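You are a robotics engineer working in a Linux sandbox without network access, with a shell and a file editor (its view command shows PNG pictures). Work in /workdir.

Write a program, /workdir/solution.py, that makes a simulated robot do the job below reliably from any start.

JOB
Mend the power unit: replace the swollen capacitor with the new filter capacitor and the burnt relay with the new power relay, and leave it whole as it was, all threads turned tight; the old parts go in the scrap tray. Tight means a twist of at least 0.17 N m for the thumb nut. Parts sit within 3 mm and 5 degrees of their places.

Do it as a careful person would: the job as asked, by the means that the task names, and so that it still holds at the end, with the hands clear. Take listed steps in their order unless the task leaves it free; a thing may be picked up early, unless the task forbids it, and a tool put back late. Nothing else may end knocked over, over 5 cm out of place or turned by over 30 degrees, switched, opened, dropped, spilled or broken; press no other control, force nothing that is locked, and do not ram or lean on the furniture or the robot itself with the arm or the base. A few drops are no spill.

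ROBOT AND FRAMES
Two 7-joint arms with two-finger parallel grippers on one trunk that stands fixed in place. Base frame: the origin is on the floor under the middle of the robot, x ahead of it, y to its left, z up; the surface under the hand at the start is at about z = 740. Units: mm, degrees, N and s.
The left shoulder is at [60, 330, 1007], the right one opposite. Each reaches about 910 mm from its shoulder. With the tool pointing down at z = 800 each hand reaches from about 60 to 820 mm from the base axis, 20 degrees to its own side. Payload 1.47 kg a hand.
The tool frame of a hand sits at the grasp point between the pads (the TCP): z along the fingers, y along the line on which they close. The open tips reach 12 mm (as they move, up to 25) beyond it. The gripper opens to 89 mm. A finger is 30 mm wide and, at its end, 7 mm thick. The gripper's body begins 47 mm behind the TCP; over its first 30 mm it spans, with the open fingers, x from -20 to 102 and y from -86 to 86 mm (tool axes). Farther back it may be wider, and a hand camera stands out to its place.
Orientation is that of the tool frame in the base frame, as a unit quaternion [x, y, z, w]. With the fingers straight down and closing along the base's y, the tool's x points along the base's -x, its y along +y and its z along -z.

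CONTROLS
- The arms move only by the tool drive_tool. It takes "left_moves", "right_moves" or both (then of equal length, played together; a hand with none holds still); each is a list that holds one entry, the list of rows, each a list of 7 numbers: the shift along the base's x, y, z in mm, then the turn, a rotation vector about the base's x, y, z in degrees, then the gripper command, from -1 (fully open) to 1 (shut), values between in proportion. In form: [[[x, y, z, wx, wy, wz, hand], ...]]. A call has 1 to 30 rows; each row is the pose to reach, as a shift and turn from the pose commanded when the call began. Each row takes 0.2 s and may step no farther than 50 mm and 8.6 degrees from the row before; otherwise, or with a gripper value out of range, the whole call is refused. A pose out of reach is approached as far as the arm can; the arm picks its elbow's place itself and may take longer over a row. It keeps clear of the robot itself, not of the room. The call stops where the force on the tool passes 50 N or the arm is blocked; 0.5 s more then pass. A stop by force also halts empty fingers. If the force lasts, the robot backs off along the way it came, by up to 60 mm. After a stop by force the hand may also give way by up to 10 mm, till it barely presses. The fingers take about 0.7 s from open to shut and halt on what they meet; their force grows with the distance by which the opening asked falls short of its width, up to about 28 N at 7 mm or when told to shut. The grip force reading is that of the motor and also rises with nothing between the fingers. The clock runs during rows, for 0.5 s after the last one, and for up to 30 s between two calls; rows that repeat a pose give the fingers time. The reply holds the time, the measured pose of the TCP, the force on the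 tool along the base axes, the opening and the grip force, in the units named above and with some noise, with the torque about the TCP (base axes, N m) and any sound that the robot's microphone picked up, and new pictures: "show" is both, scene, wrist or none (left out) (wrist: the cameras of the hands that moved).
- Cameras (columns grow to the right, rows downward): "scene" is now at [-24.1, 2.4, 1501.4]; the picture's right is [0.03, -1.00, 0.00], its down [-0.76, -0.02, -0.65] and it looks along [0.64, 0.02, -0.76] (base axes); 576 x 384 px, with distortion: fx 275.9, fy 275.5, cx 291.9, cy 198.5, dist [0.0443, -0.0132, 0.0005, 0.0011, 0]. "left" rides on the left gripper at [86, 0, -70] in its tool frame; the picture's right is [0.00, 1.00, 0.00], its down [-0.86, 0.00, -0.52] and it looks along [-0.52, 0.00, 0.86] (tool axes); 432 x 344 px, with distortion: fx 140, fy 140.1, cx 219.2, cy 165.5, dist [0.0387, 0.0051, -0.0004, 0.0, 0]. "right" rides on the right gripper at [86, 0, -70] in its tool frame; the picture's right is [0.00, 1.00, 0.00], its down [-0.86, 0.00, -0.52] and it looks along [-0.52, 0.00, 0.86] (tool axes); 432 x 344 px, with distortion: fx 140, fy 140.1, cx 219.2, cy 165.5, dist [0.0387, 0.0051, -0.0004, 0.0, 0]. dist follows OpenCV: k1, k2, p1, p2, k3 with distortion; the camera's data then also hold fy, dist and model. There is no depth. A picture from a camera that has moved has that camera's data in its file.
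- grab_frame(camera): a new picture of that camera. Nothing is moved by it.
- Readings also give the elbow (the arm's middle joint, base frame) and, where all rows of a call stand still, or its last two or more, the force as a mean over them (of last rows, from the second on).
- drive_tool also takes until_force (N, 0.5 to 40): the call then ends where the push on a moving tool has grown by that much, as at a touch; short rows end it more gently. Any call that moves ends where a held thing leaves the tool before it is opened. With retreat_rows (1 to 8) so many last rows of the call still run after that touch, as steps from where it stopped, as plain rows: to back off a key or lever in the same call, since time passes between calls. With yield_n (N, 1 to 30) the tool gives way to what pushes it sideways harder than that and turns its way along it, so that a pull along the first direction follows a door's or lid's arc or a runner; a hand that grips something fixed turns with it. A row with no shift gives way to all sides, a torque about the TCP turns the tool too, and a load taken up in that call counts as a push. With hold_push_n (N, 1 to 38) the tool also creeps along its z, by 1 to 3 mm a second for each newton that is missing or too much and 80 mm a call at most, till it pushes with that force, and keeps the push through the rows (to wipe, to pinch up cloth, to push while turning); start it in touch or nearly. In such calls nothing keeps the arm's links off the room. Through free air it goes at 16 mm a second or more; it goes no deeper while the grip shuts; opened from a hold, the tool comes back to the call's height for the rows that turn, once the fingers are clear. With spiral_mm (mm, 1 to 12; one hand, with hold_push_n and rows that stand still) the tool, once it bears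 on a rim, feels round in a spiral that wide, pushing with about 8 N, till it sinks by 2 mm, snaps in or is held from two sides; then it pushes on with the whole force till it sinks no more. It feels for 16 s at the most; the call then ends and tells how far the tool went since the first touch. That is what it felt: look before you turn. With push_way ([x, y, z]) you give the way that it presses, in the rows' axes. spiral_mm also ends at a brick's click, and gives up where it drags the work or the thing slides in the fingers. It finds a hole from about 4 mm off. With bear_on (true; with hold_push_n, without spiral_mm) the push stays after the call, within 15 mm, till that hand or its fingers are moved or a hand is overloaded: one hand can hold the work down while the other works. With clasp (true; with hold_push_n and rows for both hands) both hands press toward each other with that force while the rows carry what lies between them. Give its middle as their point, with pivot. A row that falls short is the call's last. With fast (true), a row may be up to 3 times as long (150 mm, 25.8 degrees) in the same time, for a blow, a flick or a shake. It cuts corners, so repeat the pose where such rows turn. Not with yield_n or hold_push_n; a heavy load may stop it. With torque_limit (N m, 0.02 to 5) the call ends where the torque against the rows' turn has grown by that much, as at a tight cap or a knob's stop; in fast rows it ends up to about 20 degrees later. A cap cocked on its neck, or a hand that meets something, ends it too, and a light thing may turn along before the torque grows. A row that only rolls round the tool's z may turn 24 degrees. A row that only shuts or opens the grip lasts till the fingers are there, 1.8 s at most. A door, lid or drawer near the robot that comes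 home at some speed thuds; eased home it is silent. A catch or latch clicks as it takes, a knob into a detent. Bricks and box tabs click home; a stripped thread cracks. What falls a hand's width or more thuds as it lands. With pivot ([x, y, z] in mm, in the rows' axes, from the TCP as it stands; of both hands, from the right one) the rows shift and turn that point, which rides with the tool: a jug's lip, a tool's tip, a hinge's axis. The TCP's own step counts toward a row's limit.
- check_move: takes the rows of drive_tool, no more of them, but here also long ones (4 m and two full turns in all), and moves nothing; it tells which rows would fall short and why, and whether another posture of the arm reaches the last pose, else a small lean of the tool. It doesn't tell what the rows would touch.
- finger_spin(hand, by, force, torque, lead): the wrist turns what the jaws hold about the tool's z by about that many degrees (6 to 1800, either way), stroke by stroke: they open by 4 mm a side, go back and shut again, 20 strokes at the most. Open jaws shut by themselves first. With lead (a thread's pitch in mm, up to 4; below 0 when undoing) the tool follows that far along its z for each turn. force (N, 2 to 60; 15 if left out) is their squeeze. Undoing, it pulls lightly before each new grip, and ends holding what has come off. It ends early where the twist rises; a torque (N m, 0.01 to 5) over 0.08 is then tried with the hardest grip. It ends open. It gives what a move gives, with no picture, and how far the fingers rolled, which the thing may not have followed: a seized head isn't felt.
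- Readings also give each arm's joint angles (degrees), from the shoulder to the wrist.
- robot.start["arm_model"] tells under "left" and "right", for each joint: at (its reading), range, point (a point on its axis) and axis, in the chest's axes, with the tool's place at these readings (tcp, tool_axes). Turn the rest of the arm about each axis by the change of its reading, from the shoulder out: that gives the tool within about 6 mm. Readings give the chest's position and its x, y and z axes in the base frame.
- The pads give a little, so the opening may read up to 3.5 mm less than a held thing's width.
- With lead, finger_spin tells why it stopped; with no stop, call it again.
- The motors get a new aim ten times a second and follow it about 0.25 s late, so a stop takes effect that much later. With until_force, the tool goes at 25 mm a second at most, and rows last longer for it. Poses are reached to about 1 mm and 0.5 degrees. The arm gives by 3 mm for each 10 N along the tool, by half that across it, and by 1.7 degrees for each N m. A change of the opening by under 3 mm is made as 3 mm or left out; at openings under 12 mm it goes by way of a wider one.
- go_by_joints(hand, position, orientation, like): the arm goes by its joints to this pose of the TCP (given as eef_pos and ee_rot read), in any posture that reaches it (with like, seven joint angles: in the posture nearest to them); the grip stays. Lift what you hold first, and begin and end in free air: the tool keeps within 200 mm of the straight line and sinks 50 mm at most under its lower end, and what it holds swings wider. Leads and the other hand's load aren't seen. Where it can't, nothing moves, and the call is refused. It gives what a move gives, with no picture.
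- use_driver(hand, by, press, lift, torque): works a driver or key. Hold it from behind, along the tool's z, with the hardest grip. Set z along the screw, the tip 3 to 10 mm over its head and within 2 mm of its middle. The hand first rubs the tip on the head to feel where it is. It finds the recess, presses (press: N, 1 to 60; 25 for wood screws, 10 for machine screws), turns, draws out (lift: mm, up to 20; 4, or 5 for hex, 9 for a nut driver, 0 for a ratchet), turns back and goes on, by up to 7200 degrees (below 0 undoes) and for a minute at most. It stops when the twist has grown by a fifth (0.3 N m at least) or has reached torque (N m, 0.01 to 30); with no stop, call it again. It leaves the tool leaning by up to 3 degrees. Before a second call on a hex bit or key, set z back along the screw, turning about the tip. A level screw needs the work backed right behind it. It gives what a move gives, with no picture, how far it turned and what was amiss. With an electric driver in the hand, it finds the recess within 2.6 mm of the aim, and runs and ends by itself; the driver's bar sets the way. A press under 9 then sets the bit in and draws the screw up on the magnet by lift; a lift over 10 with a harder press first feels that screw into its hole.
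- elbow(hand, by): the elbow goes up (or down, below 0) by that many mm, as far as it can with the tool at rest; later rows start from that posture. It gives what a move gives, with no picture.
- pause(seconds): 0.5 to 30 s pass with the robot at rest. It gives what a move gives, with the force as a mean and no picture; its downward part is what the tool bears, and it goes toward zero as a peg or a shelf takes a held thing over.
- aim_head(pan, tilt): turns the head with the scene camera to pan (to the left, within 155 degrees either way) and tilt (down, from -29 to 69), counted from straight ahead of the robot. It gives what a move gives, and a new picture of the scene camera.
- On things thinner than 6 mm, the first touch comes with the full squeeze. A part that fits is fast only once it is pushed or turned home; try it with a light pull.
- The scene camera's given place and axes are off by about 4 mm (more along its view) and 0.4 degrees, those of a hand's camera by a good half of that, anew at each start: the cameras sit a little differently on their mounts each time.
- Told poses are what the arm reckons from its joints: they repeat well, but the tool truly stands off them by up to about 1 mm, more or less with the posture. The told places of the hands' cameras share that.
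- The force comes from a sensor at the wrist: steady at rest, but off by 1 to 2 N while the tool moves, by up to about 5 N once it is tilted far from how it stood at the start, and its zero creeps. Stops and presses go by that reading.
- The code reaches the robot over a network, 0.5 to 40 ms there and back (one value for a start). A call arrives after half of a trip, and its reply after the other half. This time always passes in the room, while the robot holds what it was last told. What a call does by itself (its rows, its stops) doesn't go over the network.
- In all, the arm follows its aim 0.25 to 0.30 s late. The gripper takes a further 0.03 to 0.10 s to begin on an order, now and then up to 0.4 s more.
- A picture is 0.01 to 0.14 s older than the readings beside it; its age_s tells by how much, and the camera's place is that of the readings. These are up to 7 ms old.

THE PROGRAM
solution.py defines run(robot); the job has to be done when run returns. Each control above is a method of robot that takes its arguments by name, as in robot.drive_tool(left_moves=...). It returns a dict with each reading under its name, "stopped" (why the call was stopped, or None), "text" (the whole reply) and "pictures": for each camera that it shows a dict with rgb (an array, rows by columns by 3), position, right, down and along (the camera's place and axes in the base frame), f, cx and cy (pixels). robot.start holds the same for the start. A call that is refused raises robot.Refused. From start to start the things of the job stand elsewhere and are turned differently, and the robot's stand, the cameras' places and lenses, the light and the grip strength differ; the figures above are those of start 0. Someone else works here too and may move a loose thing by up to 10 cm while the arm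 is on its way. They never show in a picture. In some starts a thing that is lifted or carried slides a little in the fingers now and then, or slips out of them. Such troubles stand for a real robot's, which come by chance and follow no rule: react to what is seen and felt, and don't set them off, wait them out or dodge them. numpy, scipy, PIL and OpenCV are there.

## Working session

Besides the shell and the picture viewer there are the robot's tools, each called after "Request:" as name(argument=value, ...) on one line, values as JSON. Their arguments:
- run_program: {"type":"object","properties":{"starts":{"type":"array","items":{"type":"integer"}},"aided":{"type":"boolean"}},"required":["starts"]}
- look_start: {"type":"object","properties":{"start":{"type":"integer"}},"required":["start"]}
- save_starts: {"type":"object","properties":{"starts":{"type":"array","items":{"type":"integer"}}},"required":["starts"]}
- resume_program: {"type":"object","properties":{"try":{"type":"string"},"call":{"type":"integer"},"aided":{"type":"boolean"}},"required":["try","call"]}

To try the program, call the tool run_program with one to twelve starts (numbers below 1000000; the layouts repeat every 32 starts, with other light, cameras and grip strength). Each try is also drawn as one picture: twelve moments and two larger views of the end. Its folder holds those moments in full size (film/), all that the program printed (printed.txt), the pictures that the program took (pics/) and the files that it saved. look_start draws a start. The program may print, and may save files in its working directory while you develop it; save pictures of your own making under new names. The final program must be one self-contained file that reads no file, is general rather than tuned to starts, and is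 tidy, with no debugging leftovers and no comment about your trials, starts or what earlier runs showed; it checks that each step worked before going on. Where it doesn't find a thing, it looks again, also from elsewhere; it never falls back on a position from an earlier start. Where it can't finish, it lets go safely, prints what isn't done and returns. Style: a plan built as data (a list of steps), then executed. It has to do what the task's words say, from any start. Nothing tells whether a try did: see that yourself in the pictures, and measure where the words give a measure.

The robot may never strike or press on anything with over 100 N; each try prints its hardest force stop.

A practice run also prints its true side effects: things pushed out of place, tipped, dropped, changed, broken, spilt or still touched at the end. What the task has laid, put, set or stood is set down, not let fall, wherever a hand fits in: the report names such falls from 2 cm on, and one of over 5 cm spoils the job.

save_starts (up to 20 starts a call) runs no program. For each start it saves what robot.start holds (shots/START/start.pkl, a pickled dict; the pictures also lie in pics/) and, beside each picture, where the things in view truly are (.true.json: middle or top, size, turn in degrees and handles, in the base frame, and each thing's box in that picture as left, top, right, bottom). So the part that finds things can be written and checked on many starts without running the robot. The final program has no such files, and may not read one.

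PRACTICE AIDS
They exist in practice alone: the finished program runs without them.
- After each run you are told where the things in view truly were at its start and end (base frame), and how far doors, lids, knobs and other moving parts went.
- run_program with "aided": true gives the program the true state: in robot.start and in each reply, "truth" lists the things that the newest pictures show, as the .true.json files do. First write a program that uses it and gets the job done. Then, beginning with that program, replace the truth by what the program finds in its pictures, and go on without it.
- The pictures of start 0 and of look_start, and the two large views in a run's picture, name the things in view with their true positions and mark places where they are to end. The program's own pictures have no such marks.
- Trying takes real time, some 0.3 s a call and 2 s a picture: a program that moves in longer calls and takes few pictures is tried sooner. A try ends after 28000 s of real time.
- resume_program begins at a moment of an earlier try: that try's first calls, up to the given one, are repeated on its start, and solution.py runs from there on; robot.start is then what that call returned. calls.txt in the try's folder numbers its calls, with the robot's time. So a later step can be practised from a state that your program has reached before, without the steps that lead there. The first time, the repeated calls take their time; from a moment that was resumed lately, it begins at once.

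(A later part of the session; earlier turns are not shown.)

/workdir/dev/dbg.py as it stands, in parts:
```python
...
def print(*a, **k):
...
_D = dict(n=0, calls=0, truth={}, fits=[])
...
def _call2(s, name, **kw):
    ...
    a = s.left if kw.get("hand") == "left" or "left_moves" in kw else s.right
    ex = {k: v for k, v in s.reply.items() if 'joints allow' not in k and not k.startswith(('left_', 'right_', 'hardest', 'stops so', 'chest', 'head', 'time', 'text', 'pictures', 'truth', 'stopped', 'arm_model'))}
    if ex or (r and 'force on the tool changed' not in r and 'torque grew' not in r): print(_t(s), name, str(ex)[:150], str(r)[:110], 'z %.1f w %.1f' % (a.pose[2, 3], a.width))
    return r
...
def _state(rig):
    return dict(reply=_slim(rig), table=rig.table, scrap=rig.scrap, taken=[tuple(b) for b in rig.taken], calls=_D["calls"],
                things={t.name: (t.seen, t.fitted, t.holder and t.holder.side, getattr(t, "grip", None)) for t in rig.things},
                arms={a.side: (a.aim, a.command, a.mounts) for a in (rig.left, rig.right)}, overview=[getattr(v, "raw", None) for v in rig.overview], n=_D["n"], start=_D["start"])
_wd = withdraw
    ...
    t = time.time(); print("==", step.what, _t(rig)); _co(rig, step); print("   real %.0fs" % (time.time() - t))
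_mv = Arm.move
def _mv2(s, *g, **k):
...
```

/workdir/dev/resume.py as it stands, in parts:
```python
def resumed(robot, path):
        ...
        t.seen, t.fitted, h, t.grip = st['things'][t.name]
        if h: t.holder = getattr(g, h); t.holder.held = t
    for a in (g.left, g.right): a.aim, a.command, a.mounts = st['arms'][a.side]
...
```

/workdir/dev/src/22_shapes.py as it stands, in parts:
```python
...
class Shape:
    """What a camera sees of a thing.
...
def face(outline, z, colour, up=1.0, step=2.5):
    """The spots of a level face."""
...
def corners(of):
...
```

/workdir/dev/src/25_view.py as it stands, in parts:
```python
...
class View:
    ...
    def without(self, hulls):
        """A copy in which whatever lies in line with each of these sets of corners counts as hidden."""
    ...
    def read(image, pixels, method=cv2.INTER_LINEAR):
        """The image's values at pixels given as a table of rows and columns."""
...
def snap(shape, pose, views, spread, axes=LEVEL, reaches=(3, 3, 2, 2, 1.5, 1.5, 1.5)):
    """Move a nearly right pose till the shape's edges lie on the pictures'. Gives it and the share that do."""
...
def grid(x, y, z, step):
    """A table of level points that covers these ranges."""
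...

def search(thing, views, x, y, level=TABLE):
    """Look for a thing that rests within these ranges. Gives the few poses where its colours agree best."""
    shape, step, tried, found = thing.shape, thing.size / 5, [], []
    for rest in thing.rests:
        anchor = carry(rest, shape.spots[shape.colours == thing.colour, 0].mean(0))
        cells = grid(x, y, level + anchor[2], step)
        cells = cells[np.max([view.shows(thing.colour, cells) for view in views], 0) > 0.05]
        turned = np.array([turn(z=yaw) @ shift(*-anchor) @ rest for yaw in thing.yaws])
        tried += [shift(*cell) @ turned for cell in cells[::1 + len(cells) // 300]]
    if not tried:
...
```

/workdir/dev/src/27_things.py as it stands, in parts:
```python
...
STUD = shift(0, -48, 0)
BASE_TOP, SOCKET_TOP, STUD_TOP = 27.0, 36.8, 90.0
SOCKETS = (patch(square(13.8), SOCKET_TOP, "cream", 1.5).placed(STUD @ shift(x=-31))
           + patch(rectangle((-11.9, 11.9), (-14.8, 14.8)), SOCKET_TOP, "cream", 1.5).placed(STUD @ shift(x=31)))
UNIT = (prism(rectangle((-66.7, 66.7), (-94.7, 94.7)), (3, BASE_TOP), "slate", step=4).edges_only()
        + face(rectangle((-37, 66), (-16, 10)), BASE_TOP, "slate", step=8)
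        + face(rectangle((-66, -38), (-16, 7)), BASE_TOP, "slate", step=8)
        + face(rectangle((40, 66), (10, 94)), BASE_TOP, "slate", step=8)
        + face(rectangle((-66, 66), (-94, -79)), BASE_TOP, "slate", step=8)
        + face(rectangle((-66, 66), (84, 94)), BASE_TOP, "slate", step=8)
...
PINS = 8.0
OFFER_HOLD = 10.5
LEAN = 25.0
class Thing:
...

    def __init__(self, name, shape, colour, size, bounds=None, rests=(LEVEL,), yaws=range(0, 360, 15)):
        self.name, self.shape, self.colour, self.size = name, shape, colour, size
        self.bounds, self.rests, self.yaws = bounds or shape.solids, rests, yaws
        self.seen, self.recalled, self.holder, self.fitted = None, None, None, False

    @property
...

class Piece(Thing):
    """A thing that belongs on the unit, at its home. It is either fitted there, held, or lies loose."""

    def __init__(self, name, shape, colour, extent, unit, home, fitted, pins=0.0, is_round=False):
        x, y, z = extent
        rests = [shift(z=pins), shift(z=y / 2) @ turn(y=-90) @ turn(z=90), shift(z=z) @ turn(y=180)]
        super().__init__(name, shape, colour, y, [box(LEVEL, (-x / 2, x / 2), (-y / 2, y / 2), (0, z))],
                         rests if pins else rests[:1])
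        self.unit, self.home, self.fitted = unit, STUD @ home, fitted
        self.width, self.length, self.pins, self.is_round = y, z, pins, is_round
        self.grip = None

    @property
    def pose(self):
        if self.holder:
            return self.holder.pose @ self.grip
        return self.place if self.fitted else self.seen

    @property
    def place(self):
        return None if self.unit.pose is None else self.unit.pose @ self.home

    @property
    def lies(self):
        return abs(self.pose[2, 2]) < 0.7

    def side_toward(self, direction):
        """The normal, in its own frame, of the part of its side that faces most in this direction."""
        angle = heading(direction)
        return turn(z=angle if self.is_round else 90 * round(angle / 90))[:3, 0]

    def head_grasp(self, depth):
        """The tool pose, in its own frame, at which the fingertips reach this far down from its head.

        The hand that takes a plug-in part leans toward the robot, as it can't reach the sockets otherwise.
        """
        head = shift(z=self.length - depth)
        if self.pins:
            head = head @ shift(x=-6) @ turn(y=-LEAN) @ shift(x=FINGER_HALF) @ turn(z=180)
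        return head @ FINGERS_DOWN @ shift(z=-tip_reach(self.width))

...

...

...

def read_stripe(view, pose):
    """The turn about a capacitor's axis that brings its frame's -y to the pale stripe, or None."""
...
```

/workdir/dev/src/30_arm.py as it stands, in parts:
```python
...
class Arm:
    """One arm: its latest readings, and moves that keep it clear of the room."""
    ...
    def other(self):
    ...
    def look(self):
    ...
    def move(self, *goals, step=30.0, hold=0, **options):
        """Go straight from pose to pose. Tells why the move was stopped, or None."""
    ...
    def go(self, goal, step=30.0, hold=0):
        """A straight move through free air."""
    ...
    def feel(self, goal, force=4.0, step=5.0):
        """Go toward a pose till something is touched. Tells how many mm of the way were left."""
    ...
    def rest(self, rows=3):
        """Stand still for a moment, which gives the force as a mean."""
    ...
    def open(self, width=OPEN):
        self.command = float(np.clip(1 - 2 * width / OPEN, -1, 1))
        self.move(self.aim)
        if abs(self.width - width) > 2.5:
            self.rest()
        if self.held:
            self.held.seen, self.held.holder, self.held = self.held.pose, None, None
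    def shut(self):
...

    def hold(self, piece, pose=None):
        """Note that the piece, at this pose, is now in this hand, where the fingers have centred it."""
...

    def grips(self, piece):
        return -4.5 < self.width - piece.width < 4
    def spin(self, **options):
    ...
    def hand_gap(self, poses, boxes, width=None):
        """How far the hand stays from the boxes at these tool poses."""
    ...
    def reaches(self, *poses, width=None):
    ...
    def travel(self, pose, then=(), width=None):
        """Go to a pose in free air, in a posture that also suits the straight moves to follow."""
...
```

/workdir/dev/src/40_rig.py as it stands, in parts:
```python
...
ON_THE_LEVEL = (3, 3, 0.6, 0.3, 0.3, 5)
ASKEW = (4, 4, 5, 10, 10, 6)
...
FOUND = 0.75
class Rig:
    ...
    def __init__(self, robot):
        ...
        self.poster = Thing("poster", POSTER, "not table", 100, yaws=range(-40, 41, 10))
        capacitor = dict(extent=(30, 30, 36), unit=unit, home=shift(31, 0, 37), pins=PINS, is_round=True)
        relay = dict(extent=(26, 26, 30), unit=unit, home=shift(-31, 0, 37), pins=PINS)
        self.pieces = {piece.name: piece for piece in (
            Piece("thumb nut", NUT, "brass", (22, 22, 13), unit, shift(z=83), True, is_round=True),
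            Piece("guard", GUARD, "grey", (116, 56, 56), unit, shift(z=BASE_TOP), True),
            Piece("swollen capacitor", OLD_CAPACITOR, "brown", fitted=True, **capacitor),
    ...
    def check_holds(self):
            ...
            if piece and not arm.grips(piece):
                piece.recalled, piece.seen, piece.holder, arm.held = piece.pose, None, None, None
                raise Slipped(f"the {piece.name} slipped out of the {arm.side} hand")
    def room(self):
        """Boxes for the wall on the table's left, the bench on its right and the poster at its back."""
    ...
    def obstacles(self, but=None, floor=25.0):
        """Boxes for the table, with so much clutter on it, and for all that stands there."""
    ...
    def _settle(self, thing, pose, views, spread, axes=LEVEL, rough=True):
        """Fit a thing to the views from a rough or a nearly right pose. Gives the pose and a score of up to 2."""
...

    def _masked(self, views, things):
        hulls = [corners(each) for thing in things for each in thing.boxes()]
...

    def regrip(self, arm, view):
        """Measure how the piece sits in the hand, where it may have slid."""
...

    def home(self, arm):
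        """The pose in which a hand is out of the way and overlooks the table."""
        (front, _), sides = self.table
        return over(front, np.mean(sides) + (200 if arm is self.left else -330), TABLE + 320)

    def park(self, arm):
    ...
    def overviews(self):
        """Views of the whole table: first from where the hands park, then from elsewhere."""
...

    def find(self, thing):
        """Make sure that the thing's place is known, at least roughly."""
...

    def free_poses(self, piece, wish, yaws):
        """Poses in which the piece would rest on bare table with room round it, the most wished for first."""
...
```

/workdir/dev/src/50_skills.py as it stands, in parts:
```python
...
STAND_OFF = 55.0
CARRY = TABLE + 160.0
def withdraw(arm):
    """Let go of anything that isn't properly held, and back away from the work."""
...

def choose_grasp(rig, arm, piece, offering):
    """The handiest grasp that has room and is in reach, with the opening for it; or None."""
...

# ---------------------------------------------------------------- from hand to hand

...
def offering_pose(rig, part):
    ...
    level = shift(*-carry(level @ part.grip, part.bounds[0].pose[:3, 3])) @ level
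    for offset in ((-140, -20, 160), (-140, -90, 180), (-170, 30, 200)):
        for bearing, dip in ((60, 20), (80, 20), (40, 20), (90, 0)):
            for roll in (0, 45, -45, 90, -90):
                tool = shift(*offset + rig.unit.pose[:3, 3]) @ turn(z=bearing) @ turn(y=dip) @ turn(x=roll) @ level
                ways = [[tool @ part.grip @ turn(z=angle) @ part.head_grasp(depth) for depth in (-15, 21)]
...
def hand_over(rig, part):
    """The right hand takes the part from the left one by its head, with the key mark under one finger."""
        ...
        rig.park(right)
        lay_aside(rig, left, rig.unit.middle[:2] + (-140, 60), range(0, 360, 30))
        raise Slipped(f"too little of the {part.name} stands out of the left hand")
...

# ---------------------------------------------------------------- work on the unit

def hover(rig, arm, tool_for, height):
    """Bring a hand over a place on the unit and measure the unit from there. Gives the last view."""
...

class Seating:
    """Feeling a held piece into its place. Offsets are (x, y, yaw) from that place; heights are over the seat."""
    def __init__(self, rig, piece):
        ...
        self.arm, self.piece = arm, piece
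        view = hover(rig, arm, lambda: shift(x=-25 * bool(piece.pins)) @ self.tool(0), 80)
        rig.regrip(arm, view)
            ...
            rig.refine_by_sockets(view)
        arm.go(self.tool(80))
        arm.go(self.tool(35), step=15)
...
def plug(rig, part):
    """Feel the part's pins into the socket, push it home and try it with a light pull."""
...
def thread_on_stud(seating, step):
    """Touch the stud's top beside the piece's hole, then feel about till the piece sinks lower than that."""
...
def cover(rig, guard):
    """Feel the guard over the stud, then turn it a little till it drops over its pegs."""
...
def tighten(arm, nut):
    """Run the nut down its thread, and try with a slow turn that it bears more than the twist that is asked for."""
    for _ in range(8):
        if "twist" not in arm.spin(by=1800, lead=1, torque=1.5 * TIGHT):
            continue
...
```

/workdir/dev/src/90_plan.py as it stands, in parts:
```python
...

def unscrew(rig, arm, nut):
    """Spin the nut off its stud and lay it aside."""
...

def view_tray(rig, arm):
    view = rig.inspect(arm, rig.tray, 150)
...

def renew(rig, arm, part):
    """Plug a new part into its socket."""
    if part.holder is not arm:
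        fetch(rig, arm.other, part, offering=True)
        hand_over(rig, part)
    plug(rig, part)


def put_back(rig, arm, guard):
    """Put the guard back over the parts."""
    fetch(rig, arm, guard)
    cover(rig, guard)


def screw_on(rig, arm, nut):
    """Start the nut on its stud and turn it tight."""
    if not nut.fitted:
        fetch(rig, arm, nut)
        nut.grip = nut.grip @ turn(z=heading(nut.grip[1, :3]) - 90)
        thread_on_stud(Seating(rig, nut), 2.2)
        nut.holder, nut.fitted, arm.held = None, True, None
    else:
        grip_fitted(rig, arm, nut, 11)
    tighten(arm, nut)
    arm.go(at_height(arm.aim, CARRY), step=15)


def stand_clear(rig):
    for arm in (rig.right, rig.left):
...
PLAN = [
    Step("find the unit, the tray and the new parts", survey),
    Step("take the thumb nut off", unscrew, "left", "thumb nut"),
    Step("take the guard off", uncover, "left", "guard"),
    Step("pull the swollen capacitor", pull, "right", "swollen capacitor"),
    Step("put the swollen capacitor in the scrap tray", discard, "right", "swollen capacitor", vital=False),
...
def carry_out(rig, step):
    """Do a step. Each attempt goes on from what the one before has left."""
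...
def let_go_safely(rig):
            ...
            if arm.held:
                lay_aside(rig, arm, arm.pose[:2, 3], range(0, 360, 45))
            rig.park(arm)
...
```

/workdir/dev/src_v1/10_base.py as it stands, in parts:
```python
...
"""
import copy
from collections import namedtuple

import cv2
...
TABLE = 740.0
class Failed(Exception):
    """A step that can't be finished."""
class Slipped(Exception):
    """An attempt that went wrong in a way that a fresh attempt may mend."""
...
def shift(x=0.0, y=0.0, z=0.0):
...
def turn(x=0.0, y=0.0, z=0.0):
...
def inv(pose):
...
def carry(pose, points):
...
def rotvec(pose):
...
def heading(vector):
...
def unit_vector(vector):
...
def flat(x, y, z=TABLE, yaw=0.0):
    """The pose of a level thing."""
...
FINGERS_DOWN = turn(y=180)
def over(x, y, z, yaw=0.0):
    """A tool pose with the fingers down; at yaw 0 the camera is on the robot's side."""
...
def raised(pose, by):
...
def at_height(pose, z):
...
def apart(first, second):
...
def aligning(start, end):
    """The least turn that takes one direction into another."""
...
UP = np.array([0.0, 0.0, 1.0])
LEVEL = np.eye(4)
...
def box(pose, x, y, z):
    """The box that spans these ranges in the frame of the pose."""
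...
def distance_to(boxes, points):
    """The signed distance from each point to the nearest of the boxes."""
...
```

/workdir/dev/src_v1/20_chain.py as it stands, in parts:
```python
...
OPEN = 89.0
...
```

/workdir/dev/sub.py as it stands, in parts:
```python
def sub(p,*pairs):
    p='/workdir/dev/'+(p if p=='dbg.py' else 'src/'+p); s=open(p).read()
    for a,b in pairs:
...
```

```bash
cd /workdir; cp -r dev/src dev/src_v2
cat > /tmp/e.py <<'EOF'
import sys; sys.path.insert(0,'/workdir/dev')
from sub import *
between('27_things.py','class Piece(Thing):','def read_stripe','''class Piece(Thing):
    """A thing that belongs on the unit, at its home. It is either fitted there, held, or lies loose.

    It is picked up for one of three purposes: to use it, to move it elsewhere, or to tip it onto a better face.
    """

    def __init__(self, name, shape, colour, extent, unit, home, fitted, depth, pins=0.0, is_round=False):
        x, y, z = extent
        super().__init__(name, shape, colour, y, [box(LEVEL, (-x / 2, x / 2), (-y / 2, y / 2), (0, z))])
        self.unit, self.home, self.fitted, self.is_new = unit, STUD @ home, fitted, not fitted
        self.width, self.length, self.depth, self.pins, self.is_round = y, z, depth, pins, is_round
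        self.grip, self.purpose, self.up, self.fell = None, None, UP, False
        self.rests = [shift(z=pins), shift(z=z) @ turn(y=180), shift(z=y / 2) @ turn(x=-90)]
        if x != y:
            self.rests.append(shift(z=x / 2) @ turn(y=90))

    @property
    def pose(self):
        if self.holder:
            return self.holder.pose @ self.grip
        return self.place if self.fitted else self.seen

    @property
    def place(self):
        return None if self.unit.pose is None else self.unit.pose @ self.home

    @property
    def top(self):
        return self.face_toward(self.pose[2, :3])

    def face_toward(self, direction):
        """The normal, in its own frame, of the part of its surface that faces most in this direction."""
        if abs(unit_vector(direction)[2]) > 0.7:
            return np.sign(direction[2]) * UP
        angle = heading(direction)
        return turn(z=angle if self.is_round else 90 * round(angle / 90))[:3, 0]

    def span(self, normal):
        """How far it is from that face to the opposite one."""
        return self.width if self.is_round and abs(normal[2]) < 0.1 else 2 * np.abs(normal) @ self.bounds[0].half

    def tips_left(self, top):
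        """How often it has to be tipped before it can be used, if this face is up."""
        if self.pins:
            return int(self.is_new and abs(top[2]) > 0.5)
        return 0 if top[2] > 0.5 else 1 if abs(top[2]) < 0.5 and (self.is_round or abs(top[0]) > 0.5) else 2

    def tipped(self, tool):
        """The face that is up once it has been tipped by a hand that takes it at this slanting pose."""
        toward = -tool[:3, 2] @ self.pose[:3, :3]
        return self.face_toward(toward - toward @ self.top * self.top)

    def head_grasp(self, depth=None):
        """The tool pose, in its own frame, at which the fingertips reach this far down from its head.

        The hand that takes a plug-in part leans toward the robot, as it can't reach the sockets otherwise.
        """
        head = shift(z=self.length - (self.depth if depth is None else depth))
        if self.pins:
            head = head @ shift(x=-6) @ turn(y=-LEAN) @ shift(x=FINGER_HALF) @ turn(z=180)
        return head @ FINGERS_DOWN @ shift(z=-tip_reach(self.width))

    def resting(self, x, y, level, yaw):
        """The pose in which it would rest at this spot once set down, turned by yaw about the vertical."""
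        pose = turn(z=yaw) @ aligning(self.pose[:3, :3] @ self.up, UP) @ self.pose
        high = self.span(self.up) / 2 + self.pins * (self.up[2] > 0.5)
        return shift(*(x, y, level + high) - carry(pose, self.bounds[0].pose[:3, 3])) @ pose

    def grasps(self, purpose):
        """Tool poses that take it from above, each with how awkward it is.

        A new part is taken by its pin end for use, with the pins toward the camera, so that its head stands out.
        """
        top, pose = self.top, self.pose @ self.bounds[0].pose
        if purpose != "move" and (purpose == "tip") != bool(self.tips_left(top)):
            return
        lies, high = abs(top[2]) < 0.5, self.span(top)
        ahead = -UP if lies else np.array([-1.0, 0, 0])
        axes = np.eye(4)
        axes[:3, :3] = np.array([ahead, np.cross(top, ahead), top]).T
        yaws = [yaw for yaw in range(0, 360, 30 if self.is_round and not lies else 90)
                if abs(self.span((axes @ turn(z=yaw))[:3, 1]) - self.width) < 1]
        along, pitches = 0, (0, 15, -15, 30, -30, 45, -45)
        rolls = (0, 12, -12, 24, -24, 36, -36) if lies and self.is_round else (0, 8, -8, 16, -16)
        if purpose == "tip":
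            pitches = (45, -45)
        elif purpose == "use" and self.is_new:
            along, yaws, pitches = self.length / 2 - OFFER_HOLD + FINGER_HALF, (0,), (0, 12, 22)
        elif purpose == "use" and not self.pins:
            pitches = rolls = (0,)
        depth = min(22.5, high - (7.5 if self.pins else 2)) - high / 2
        for yaw, pitch, roll in itertools.product(yaws, pitches, rolls):
            dip = FINGER_HALF * np.sin(np.radians(abs(pitch))) + np.sin(np.radians(abs(roll))) * self.width / 4
            tool = (pose @ axes @ turn(z=yaw) @ shift(x=along) @ turn(x=roll) @ turn(y=pitch) @ turn(x=180)
                    @ shift(z=max(depth - dip, 1) - tip_reach(self.width)))
            backward = purpose == "use" and not (self.pins or self.is_round) and yaw > 0
            if purpose != "tip" or self.tips_left(self.tipped(tool)) < self.tips_left(top):
                yield abs(pitch) + abs(roll) * (1 if self.is_round else 3) + 20 * backward, tool


''')
sub('10_base.py',("import copy\n","import copy\nimport itertools\n"))
sub('27_things.py',("bounds=None, rests=(LEVEL,), yaws","bounds=None, yaws"),("bounds or shape.solids, rests, yaws","bounds or shape.solids, [LEVEL], yaws"),
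  ('''        self.seen, self.recalled, self.holder, self.fitted = None, None, None, False
''','''        self.seen, self.recalled, self.holder, self.fitted, self.fell = None, None, None, False, False
'''),("self.grip, self.purpose, self.up, self.fell = None, None, UP, False","self.grip, self.purpose, self.up = None, None, UP"))
sub('25_view.py',("def search(thing, views, x, y, level=TABLE):","def search(thing, rests, views, x, y, level):"),("for rest in thing.rests:","for rest in rests:"),
  ('''cells = grid(x, y, level + anchor[2], step)
''','''cells = grid(x, y, level + anchor[2], step)
        if not cells.size:
            break
'''))
between('30_arm.py','    def hold(self','    def grips','''    def hold(self, piece, pose=None, purpose="use"):
        """Note that the piece, at this pose, is now in this hand, where the fingers have centred it."""
        piece.up = piece.tipped(self.pose) if purpose == "tip" else piece.top if pose is None else UP
        middle = piece.bounds[0].pose
        grip = inv(self.pose) @ (piece.pose if pose is None else pose) @ middle
        grip = aligning(grip[:3, :3] @ piece.face_toward(grip[1, :3]), (0, 1, 0)) @ grip
        grip[1, 3] = 0
        piece.grip, piece.holder, piece.purpose, self.held = grip @ inv(middle), self, purpose, piece
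        piece.fitted = piece.fell = False

''')
sub('40_rig.py',("home=shift(31, 0, 37), pins=PINS","home=shift(31, 0, 37), depth=22, pins=PINS"),("home=shift(-31, 0, 37), pins=PINS","home=shift(-31, 0, 37), depth=22, pins=PINS"),
 ("shift(z=83), True, is_round","shift(z=83), True, 11, is_round"),("shift(z=BASE_TOP), True)","shift(z=BASE_TOP), True, 24)"),
 ("piece.recalled, piece.seen, piece.holder, arm.held = piece.pose, None, None, None","piece.recalled, piece.fell = piece.pose, True\n                piece.seen, piece.holder, arm.held = None, None, None"))
between('40_rig.py','    def _masked','    def regrip','''    def _masked(self, views, things, above=0.0):
        """The views without what these things hide, as far as they stand out over that level."""
        hulls = [corners(each) for thing in things for each in thing.boxes()]
        return [view.without([hull for hull in hulls if hull[:, 2].max() > above + 1
                              and (carry(inv(view.pose), hull)[:, 2] > 15).all()]) for view in views]

    def _surfaces(self, thing):
        """Where a thing may rest: ranges of x and y, and a level."""
        x, y = self.table
        yield (self.unit.middle[0] + 80, x[1]) if thing is self.poster else x, y, TABLE
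        if thing.fell:
            is_scrap = thing.pins and not thing.is_new
            for support in [self.unit, self.pieces["guard"]] + [self.tray] * (not is_scrap):
                if support is not thing and support.pose is not None:
                    x, y, z = corners(support.boxes()[0]).T
                    yield (x.min(), x.max()), (y.min(), y.max()), z.max()

    def spot(self, thing, views, near=None):
        """Look for a thing in these views, everywhere or near a point. Tells whether it is there."""
        is_piece, tries = isinstance(thing, Piece), []
        others = [other for other in self.things if other is not thing]
        views = self._masked(views, [other for other in others if other.holder])
        rivals = [other for other in others if not other.fitted or thing is not self.unit]
        rests = thing.rests if thing.fell or (is_piece and thing.pins) else thing.rests[:1]
        for x, y, level in self._surfaces(thing):
            if near is not None:
                x, y = (np.clip((at - 135, at + 135), *ends) for at, ends in zip(near, (x, y)))
            tries += search(thing, rests, self._masked(views, rivals, level), x, y, level)
        if thing.fell:
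            tries += [raised(thing.place, by) for by in (0, 6)]
        fits = [self._settle(thing, pose, views, ON_THE_LEVEL) for pose in tries]
        if thing.pose is not None:
            thing.recalled = thing.pose
            last = thing.pose if is_piece else flat(*thing.pose[:2, 3], yaw=heading(thing.pose[:3, 0]))
            fits += [self._settle(thing, last, views, ON_THE_LEVEL, rough=rough) for rough in (False, True)]
        pose, score = max(fits, key=lambda fit: fit[1], default=(None, 0.0))
        if pose is not None and is_piece and (near is not None or thing.fell):
            askew, other_score = self._settle(thing, pose, views, ASKEW)
            if other_score > score + 0.1:
                pose, score = askew, other_score
        if score <= FOUND:
            thing.seen = None
            return False
        if thing is self.pieces["guard"] and pose[:3, 0] @ thing.recalled[:3, 0] < 0:
            pose = pose @ turn(z=180)
        thing.seen = pose
        if thing.fell and pose[2, 2] > 0.95 and np.linalg.norm((pose - thing.place)[:3, 3] * (1, 1, 0.4)) < 6:
            thing.fitted = True
        return True

    def refine_by_sockets(self, view):
        """Correct the unit's place by its empty sockets alone."""
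        views = self._masked([view], [piece for piece in self.pieces.values() if piece.holder or piece.fitted])
        pose, share = snap(SOCKETS + Shape([], [], [], UNIT.solids), self.unit.pose, views, (1.5, 1.5, 0, 0, 0, 0))
        if share > 0.6:
            self.unit.seen = pose

''')
between('40_rig.py','    def find(self','    def free_poses','''    def look_at(self, arm, point, distance, yaws=range(0, 360, 45)):
        """Go and take a picture of a point from close by. Gives the view, or None if the hand can't get there."""
        boxes, poses = self.room() + self.obstacles(), []
        for lean in (0, LEAN):
            above = shift(*point) @ turn(y=-lean) @ shift(z=distance)
            poses += sorted((above @ over(0, 0, 0, yaw) @ shift(x=back) for back in (0, 50) for yaw in yaws),
                            key=lambda pose: np.linalg.norm(rotvec(pose @ inv(arm.aim))) + 2 * apart(pose, above))
        for pose in poses:
            if arm.hand_gap([pose], boxes) > 12 and arm.reaches(pose):
                self.park(arm.other)
                if not arm.held:
                    arm.open()
                arm.travel(pose)
                return arm.look()
        return None

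    def _close_views(self, x, y):
        """Views of a spot on the table from opposite sides."""
        for yaws in ((0, 45, -45), (180, 135, -135), (90, -90)):
            arms = (self.left, self.right) if y > self.unit.middle[1] - 150 else (self.right, self.left)
            view = next(filter(None, (self.look_at(arm, (x, y, TABLE), 180, yaws) for arm in arms)), None)
            if view:
                yield [view]

    def find(self, thing):
        """Make sure that the thing's place is known. Look where it last was, then everywhere, then round the unit."""
        if thing.pose is not None:
            return
        searches = [self.overviews()]
        if thing is not self.unit and thing.recalled is not None:
            searches = [self._close_views(*thing.recalled[:2, 3]), *searches, self._close_views(*self.unit.middle[:2])]
        if not any(self.spot(thing, views) for views in itertools.chain(*searches)):
            raise Failed(f"the {thing.name} is nowhere to be seen")

    def measure(self, thing, view):
        """Measure a thing's pose in a close view. Tells how far off it was."""
        before = thing.middle
        if not self.spot(thing, [view], before):
            raise Slipped(f"the {thing.name} isn't where it was")
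        return float(np.linalg.norm(thing.middle - before))

    def inspect(self, arm, thing, distance=125.0):
        """Go and measure a thing from close by. Gives the view, or None if the hand can't get there."""
        self.find(thing)
        view = self.look_at(arm, thing.middle, distance)
        if view:
            self.measure(thing, view)
        return view

''')
sub('30_arm.py',('''        self.command = float(np.clip(1 - 2 * width / OPEN, -1, 1))
        self.move(self.aim)
        if abs(self.width - width) > 2.5:
            self.rest()
''','''        self.command = float(np.clip(1 - 2 * width / OPEN, -1, 1))
        for rows in (1, 3):
            if abs(self.width - width) > 2.5:
                self.rest(rows)
'''))
between('50_skills.py','def choose_grasp','# ---------------------------------------------------------------- from hand','''def choose_grasp(rig, arm, piece, purpose):
    """The handiest grasp that has room and is in reach, with the opening for it; or None."""
    boxes, roomy = rig.room() + rig.obstacles(piece, floor=0), 0

    def cost(grasp):
        return grasp[0] + 0.05 * np.linalg.norm(rotvec(grasp[1] @ inv(FINGERS_DOWN)))

    for _, tool in sorted(piece.grasps(purpose), key=cost):
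        way = [tool @ shift(z=-back) for back in (STAND_OFF, STAND_OFF / 2, 0)]
        opening = next((piece.width + play for play in (24, 18, 12)
                        if arm.hand_gap(way, boxes, piece.width + play) > 1), None)
        if opening and arm.reaches(*way, width=opening):
            return tool, opening
        roomy += bool(opening)
        if roomy > 25:
            break
    return None


def pick_up(rig, arm, piece, purpose):
    """Take a loose piece, whose pose is known, from above and lift it. Tells whether the hand can get at it."""
    for _ in range(5):
        grasp = None if piece.fitted else choose_grasp(rig, arm, piece, purpose)
        if not grasp:
            return False
        tool, opening = grasp
        ready = tool @ shift(z=-STAND_OFF)
        if apart(ready, arm.aim) < 8 and np.linalg.norm(rotvec(ready @ inv(arm.aim))) < 10:
            break
        arm.open(opening)
        arm.travel(ready, [tool])
        rig.measure(piece, arm.look())
    else:
        raise Slipped(f"the {piece.name} can't be made out well enough")
    arm.go(ready)
    if arm.feel(tool) > 7:
        raise Slipped(f"the {arm.side} hand met something on its way to the {piece.name}")
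    arm.shut()
    if not arm.grips(piece):
        raise Slipped(f"the {arm.side} hand missed the {piece.name}")
    arm.hold(piece, purpose=purpose)
    arm.go(raised(arm.aim, 70), step=12)
    if piece.is_new:
        rig.regrip(arm, arm.look())
    return True


def set_down(rig, arm, pose):
    """Lower the held piece to this pose till it rests, let go and lift the hand."""
    piece = arm.held
    tool = pose @ inv(piece.grip)
    arm.travel(raised(tool, 70), [tool])
    arm.go(raised(tool, 26), step=15)
    if not 2 < arm.feel(raised(tool, -16), force=3, step=3) < 27:
        rig.taken.append(box(pose, (-10, 10), (-10, 10), (-20, 20)))
        arm.go(raised(tool, 70), step=15)
        rig.regrip(arm, arm.look())
        raise Slipped(f"the {piece.name} didn't come to rest where it should")
    arm.move(arm.pose)
    arm.open(piece.width + 16)
    arm.go(raised(arm.aim, 70), step=15)


def lay_aside(rig, arm, offset=(-130, 30), yaws=(0, 30, -30, 60, -60, 90, -90, 120, -120, 150, -150, 180)):
    """Set the held piece down on bare table near this offset from the unit, turned by one of these yaws.

    At yaw 0 it is as on the unit or, if it lies, has its pins toward the robot.
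    """
    piece, boxes = arm.held, rig.room() + rig.obstacles(floor=-5)
    ahead = heading(piece.resting(0, 0, 0, 0)[:3, 2 if abs(piece.up[2]) < 0.5 else 0])
    for pose in rig.free_poses(piece, rig.unit.middle[:2] + offset, [yaw - ahead for yaw in yaws])[:600:3]:
        way = [raised(pose, up) @ inv(piece.grip) for up in (70, 0)]
        if arm.hand_gap(way, boxes, piece.width + 16) > 1 and arm.reaches(*way):
            return set_down(rig, arm, pose)
    raise Failed(f"there is no free spot for the {piece.name}")


def hover(rig, arm, tool_for):
    """Bring a hand over a place on the unit and measure the unit from there. Gives the last view."""
    rig.park(arm.other)
    for _ in range(4):
        rig.find(rig.unit)
        arm.travel(at_height(tool_for(), CARRY), [tool_for()])
        view = arm.look()
        if rig.measure(rig.unit, view) < 12:
            return view
    raise Slipped("the power unit can't be made out well enough")


def take_out(rig, arm, piece):
    """Grip a piece that sits on the unit, spin it loose if it is the nut, and draw it straight up."""
    def tool():
        return piece.place @ piece.head_grasp()

    arm.open()
    hover(rig, arm, tool)
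    arm.open(piece.width + 20)
    arm.go(raised(tool(), piece.depth + 12))
    if arm.feel(tool()) > 3:
        raise Slipped(f"the {arm.side} hand met something on its way to the {piece.name}")
    arm.shut()
    if not arm.grips(piece):
        piece.recalled, piece.seen, piece.fitted, piece.fell = piece.pose, None, False, True
        raise Slipped(f"the {arm.side} hand missed the {piece.name}")
    if piece.name == "thumb nut" and not any("come off" in arm.spin(by=-1800, lead=-1) for _ in range(8)):
        raise Slipped("the thumb nut doesn't come off")
    arm.hold(piece, arm.pose @ inv(piece.head_grasp()))
    arm.go(raised(arm.aim, 24), step=3)
    arm.go(at_height(arm.aim, CARRY), step=15)


def fetch(rig, arm, piece):
    """Get a piece into this hand for use. If the hand can't take it as it lies, lay it better first."""
    for _ in range(5):
        rig.find(piece)
        for hand in (arm, arm.other):
            if not (piece.holder or piece.fitted) and rig.inspect(hand, piece):
                any(pick_up(rig, hand, piece, purpose) for purpose in ("use", "tip", "move")[hand is not arm:])
        if piece.fitted:
            return take_out(rig, rig.right if piece.pins else rig.left, piece)
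        if not piece.holder:
            raise Slipped(f"neither hand can get at the {piece.name}")
        if piece.purpose == "use":
            return None
        lay_aside(rig, piece.holder)
    raise Slipped(f"the {piece.name} won't come to lie well")


''')
between('50_skills.py','''def hover(rig, arm, tool_for, height)''','class Seating:','')
sub('50_skills.py',("lay_aside(rig, left, rig.unit.middle[:2] + (-140, 60), range(0, 360, 30))","lay_aside(rig, left)"),
 ("@ self.tool(0), 80)","@ self.tool(0))"),("arm.go(self.tool(80))","arm.go(at_height(self.tool(0), CARRY))"),
 ("# ---------------------------------------------------------------- work on the unit","# ---------------------------------------------------------------- fitting pieces to the unit"),
 ("for _ in range(8):\n        if \"twist\"","for _ in range(8):\n        if \"twist\""))
between('90_plan.py','def unscrew','def view_tray','''def take_off(rig, arm, piece):
    """Take the nut or the guard off the unit, and stand it on the table."""
    rig.find(piece)
    if piece.holder or distance_to(rig.unit.boxes(), corners(piece.boxes()[0])).min() < 15:
        fetch(rig, arm, piece)
        lay_aside(rig, arm, *(((-130, -60), (0, 180)) if piece.is_round else ((-140, -170), (0, -45, -90, 45))))


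def pull(rig, arm, part):
    """Pull an old part from its socket."""
    if part.fitted:
        take_out(rig, arm, part)


''')
between('90_plan.py','def renew','def stand_clear','''def renew(rig, arm, part):
    """Plug a new part into its socket."""
    fetch(rig, arm.other, part)
    if part.holder is not arm:
        hand_over(rig, part)
    plug(rig, part)


def put_back(rig, arm, guard):
    """Put the guard back over the parts."""
    fetch(rig, arm, guard)
    cover(rig, guard)


def screw_on(rig, arm, nut):
    """Start the nut on its stud and turn it tight."""
    fetch(rig, arm, nut)
    nut.grip = nut.grip @ turn(z=heading(nut.grip[1, :3]) - 90)
    thread_on_stud(Seating(rig, nut), 2.2)
    nut.holder, nut.fitted, arm.held = None, True, None
    tighten(arm, nut)
    arm.go(at_height(arm.aim, CARRY), step=15)


''')
sub('90_plan.py',('off", unscrew,','off", take_off,'),('off", uncover,','off", take_off,'),("lay_aside(rig, arm, arm.pose[:2, 3], range(0, 360, 45))","lay_aside(rig, arm)"))
sub('dbg.py',('''getattr(t, "grip", None)) for t in rig.things},''','''getattr(t, "grip", None)) for t in rig.things},
                more={t.name: {k: getattr(t, k, None) for k in ("recalled", "fell", "purpose", "up")} for t in rig.things},'''),
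 ('''_mv = Arm.move''','''_tv = Arm.travel
def _tv2(s, *a, **k):
    _D["path"] = []; c = _D["calls"]
    try: _tv(s, *a, **k)
    finally:
        P = np.array(_D.pop("path"))
        if len(P) and _D["calls"] - c > 1: print("   carried in", _D["calls"] - c, "calls: least x over edge %.0f, top %.0f" % (P[:, 0].min() - s.rig.table[0][0], P[:, 2].max() - TABLE))
Arm.travel = _tv2
_pu = pick_up
def pick_up(rig, arm, piece, purpose):
    r = _pu(rig, arm, piece, purpose)
    if r or purpose != "tip": print("   pick", arm.side, purpose, r, r and rotvec(inv(arm.aim) @ FINGERS_DOWN))
    return r
_mv = Arm.move'''),
 ('''    ex = {k: v''','''    if "path" in _D and a.held: _D["path"].append(a.held.middle)
    ex = {k: v'''))
s=open('/workdir/dev/resume.py').read()
s=s.replace('''        if h: t.holder''','''        t.__dict__.update(st.get("more", {}).get(t.name, dict(purpose="use")))
        if h: t.holder''')
open('/workdir/dev/resume.py','w').write(s)
EOF
python3 /tmp/e.py; grep -n "\.lies\|side_toward\|watch(\|grip_fitted\|lift_off" dev/src/*.py; dev/build.sh dev/dbg.py dev/quick.py; cat dev/fake.py
```

```text
from show import *
class FR:
    class Refused(Exception): pass
def rig_at(r,n,s):
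    v,d=load(r,n); R=FR(); R.start=dict(start(s%32)); g=Rig(R); g.table=d['table']
    for t in g.things:
        pose,fitted,holder=d['state'][t.name]; t.seen=pose; t.fitted=fitted
        if holder: a=getattr(g,holder); t.holder=a; a.held=t; t.grip=inv(d['tool'] if holder==d['side'] else d['other'])@pose
    if 'reply' in d: g.reply=d['reply']; g.left.aim=g.left.pose; g.right.aim=g.right.pose
    for a in (g.left,g.right): a.mounts=[(d['mount'],1)]*6
    return g,v,d
def why(arm,*poses,width=None):
    f=arm.chain.postures(poses[0],arm.joints); way=[p for a,b in zip(poses,poses[1:]) for p in poses_between(a,b,25,10)]
    P=arm.chain.follow(f,[poses[0]]+way); room=arm.rig.room(); hand=arm.balls(width)
    for q in P[::4]:
        m,r=arm.chain.balls(q,hand); r=r+arm.LINK_MARGIN*(np.arange(len(r))<10); G=np.array([(distance_to([b],m)-r).min(0) for b in room]); k=np.unravel_index(G.argmin(),G.shape)
        print(np.round(q[-1]),'play %.0f gap %.0f box %d ball %d'%(arm.chain.play(q).min(),G.min(),k[0],k[1]))
def restore(g,st):
    g.table=st['table']; g.scrap=st['scrap']; g.taken=[Box(*b) for b in st['taken']]
    for t in g.things:
        t.seen,t.fitted,h,t.grip=st['things'][t.name]
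        if h: t.holder=getattr(g,h); t.holder.held=t
    for a in(g.left,g.right): a.aim,a.command,a.mounts=st['arms'][a.side]
def rig_from(r,name):
    st=pickle.load(open(f'{rundir(r)}/{name}.pkl','rb')); s=int(rundir(r).split('start')[-1]); R=FR(); R.start=dict(start(s%32)); g=Rig(R); g.reply=st['reply']; restore(g,st)
    g.overview=[load(r,n)[0] for n in st['overview']]; return g
```

```bash
cd /workdir; cat > /tmp/e.py <<'EOF'
import sys; sys.path.insert(0,'/workdir/dev')
from sub import *
sub('40_rig.py',('''        if thing.pose is not None:
            return
        searches''','''        if thing is not self.unit:
            self.find(self.unit)
        if thing.pose is not None:
            return
        searches'''),
('''    def home(self, arm):
        """The pose in which a hand is out of the way and overlooks the table."""
        (front, _), sides = self.table
        return over(front, np.mean(sides) + (200 if arm is self.left else -330), TABLE + 320)
''','''    def on_table(self, x, y, z=0.0):
        """The point that lies so far from the middle of the table's front edge."""
        (front, _), sides = self.table
        return np.array([front + x, np.mean(sides) + y, TABLE + z])

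    def home(self, arm):
        """The pose in which a hand is out of the way and overlooks the table."""
        return over(*self.on_table(0, 200 if arm is self.left else -330, 320))
'''))
sub('50_skills.py',('''def lay_aside(rig, arm, offset=(-130, 30),''','''def lay_aside(rig, arm, wish=(100, 50),'''),("near this offset from the unit, turned","near the wished spot, turned"),
 ("rig.unit.middle[:2] + offset, [yaw","rig.on_table(*wish)[:2], [yaw"),
 ('''        piece.recalled, piece.seen, piece.fitted, piece.fell = piece.pose, None, False, True
''','''        piece.seen, piece.fitted = None, not piece.fell
'''),
 ("for offset in ((-140, -20, 160), (-140, -90, 180), (-170, 30, 200)):","for spot in ((85, 0, 160), (85, -70, 180), (55, 50, 200)):"),
 ("shift(*offset + rig.unit.pose[:3, 3])","shift(*rig.on_table(*spot))"))
sub('90_plan.py',("((-130, -60), (0, 180))","((95, -45), (0, 180))"),("((-140, -170), (0","((85, -150), (0"))
EOF
python3 /tmp/e.py
cat > dev/x1.py <<'EOF'
def _run(robot):
    rig = resumed(robot, "025_start2/trouble045.pkl"); nut = rig.pieces["thumb nut"]; nut.fell = True; nut.recalled = raised(nut.place, 40); _D["spun"] = 1
    withdraw(rig.left)
    for step in PLAN[1:]:
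        try: carry_out(rig, step)
        except Failed as trouble:
            print(f"Can't {step.what}: {trouble}."); break
EOF
dev/build.sh dev/dbg.py dev/quick.py dev/resume.py dev/x1.py
```

```text
(no output)
```

Request:
resume_program(try="025_start2", call=45, aided=true)

```text
start 2: the program ran to its end; ended at 662 s after 352 calls; force stops 0; side effects: none; picture: runs/026_start2/film.png
truly, at the start (base frame, mm): vented guard middle [665.0, 32.0, 795.0], turned -90.0 degrees; filter capacitor middle [545.0, 52.0, 755.0], turned 151.0 degrees; power relay middle [524.0, 255.0, 753.0], turned -87.0 degrees; thumb nut middle [665.0, 32.0, 829.0], turned -90.0 degrees; psu scrap top [653.0, -182.0, 744.0], turned -14.0 degrees; scrap tray middle [653.0, -182.0, 751.0], turned -14.0 degrees; microfibre cloth middle [623.0, -512.0, 853.0], its own corners [[530.0, -415.0, 853.0], [524.0, -600.0, 853.0], [710.0, -607.0, 853.0], [716.0, -422.0, 853.0]], 100% lying open; power unit middle [665.0, 80.0, 785.0], turned -90.0 degrees
truly, at the end (base frame, mm): vented guard middle [662.0, 30.0, 795.0], turned -92.0 degrees; filter capacitor middle [692.0, 30.0, 791.0], turned -92.0 degrees; power relay middle [629.0, 32.0, 789.0], turned -91.0 degrees; thumb nut middle [661.0, 31.0, 835.0], turned 86.0 degrees; swollen capacitor middle [629.0, -177.0, 759.0], turned -104.0 degrees; burnt relay middle [682.0, -190.0, 763.0], turned -104.0 degrees; psu scrap top [653.0, -182.0, 744.0], turned -14.0 degrees; microfibre cloth middle [623.0, -512.0, 853.0], its own corners [[530.0, -415.0, 853.0], [524.0, -600.0, 853.0], [710.0, -607.0, 853.0], [716.0, -422.0, 853.0]], 100% lying open; scrap tray middle [653.0, -182.0, 751.0],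 turned -14.0 degrees; power unit middle [662.0, 78.0, 785.0], turned -92.0 degrees; spares holder middle [720.0, 314.0, 747.0], turned -97.0 degrees
screw the thumb nut tight: the thumb nut slipped out of the left hand
```

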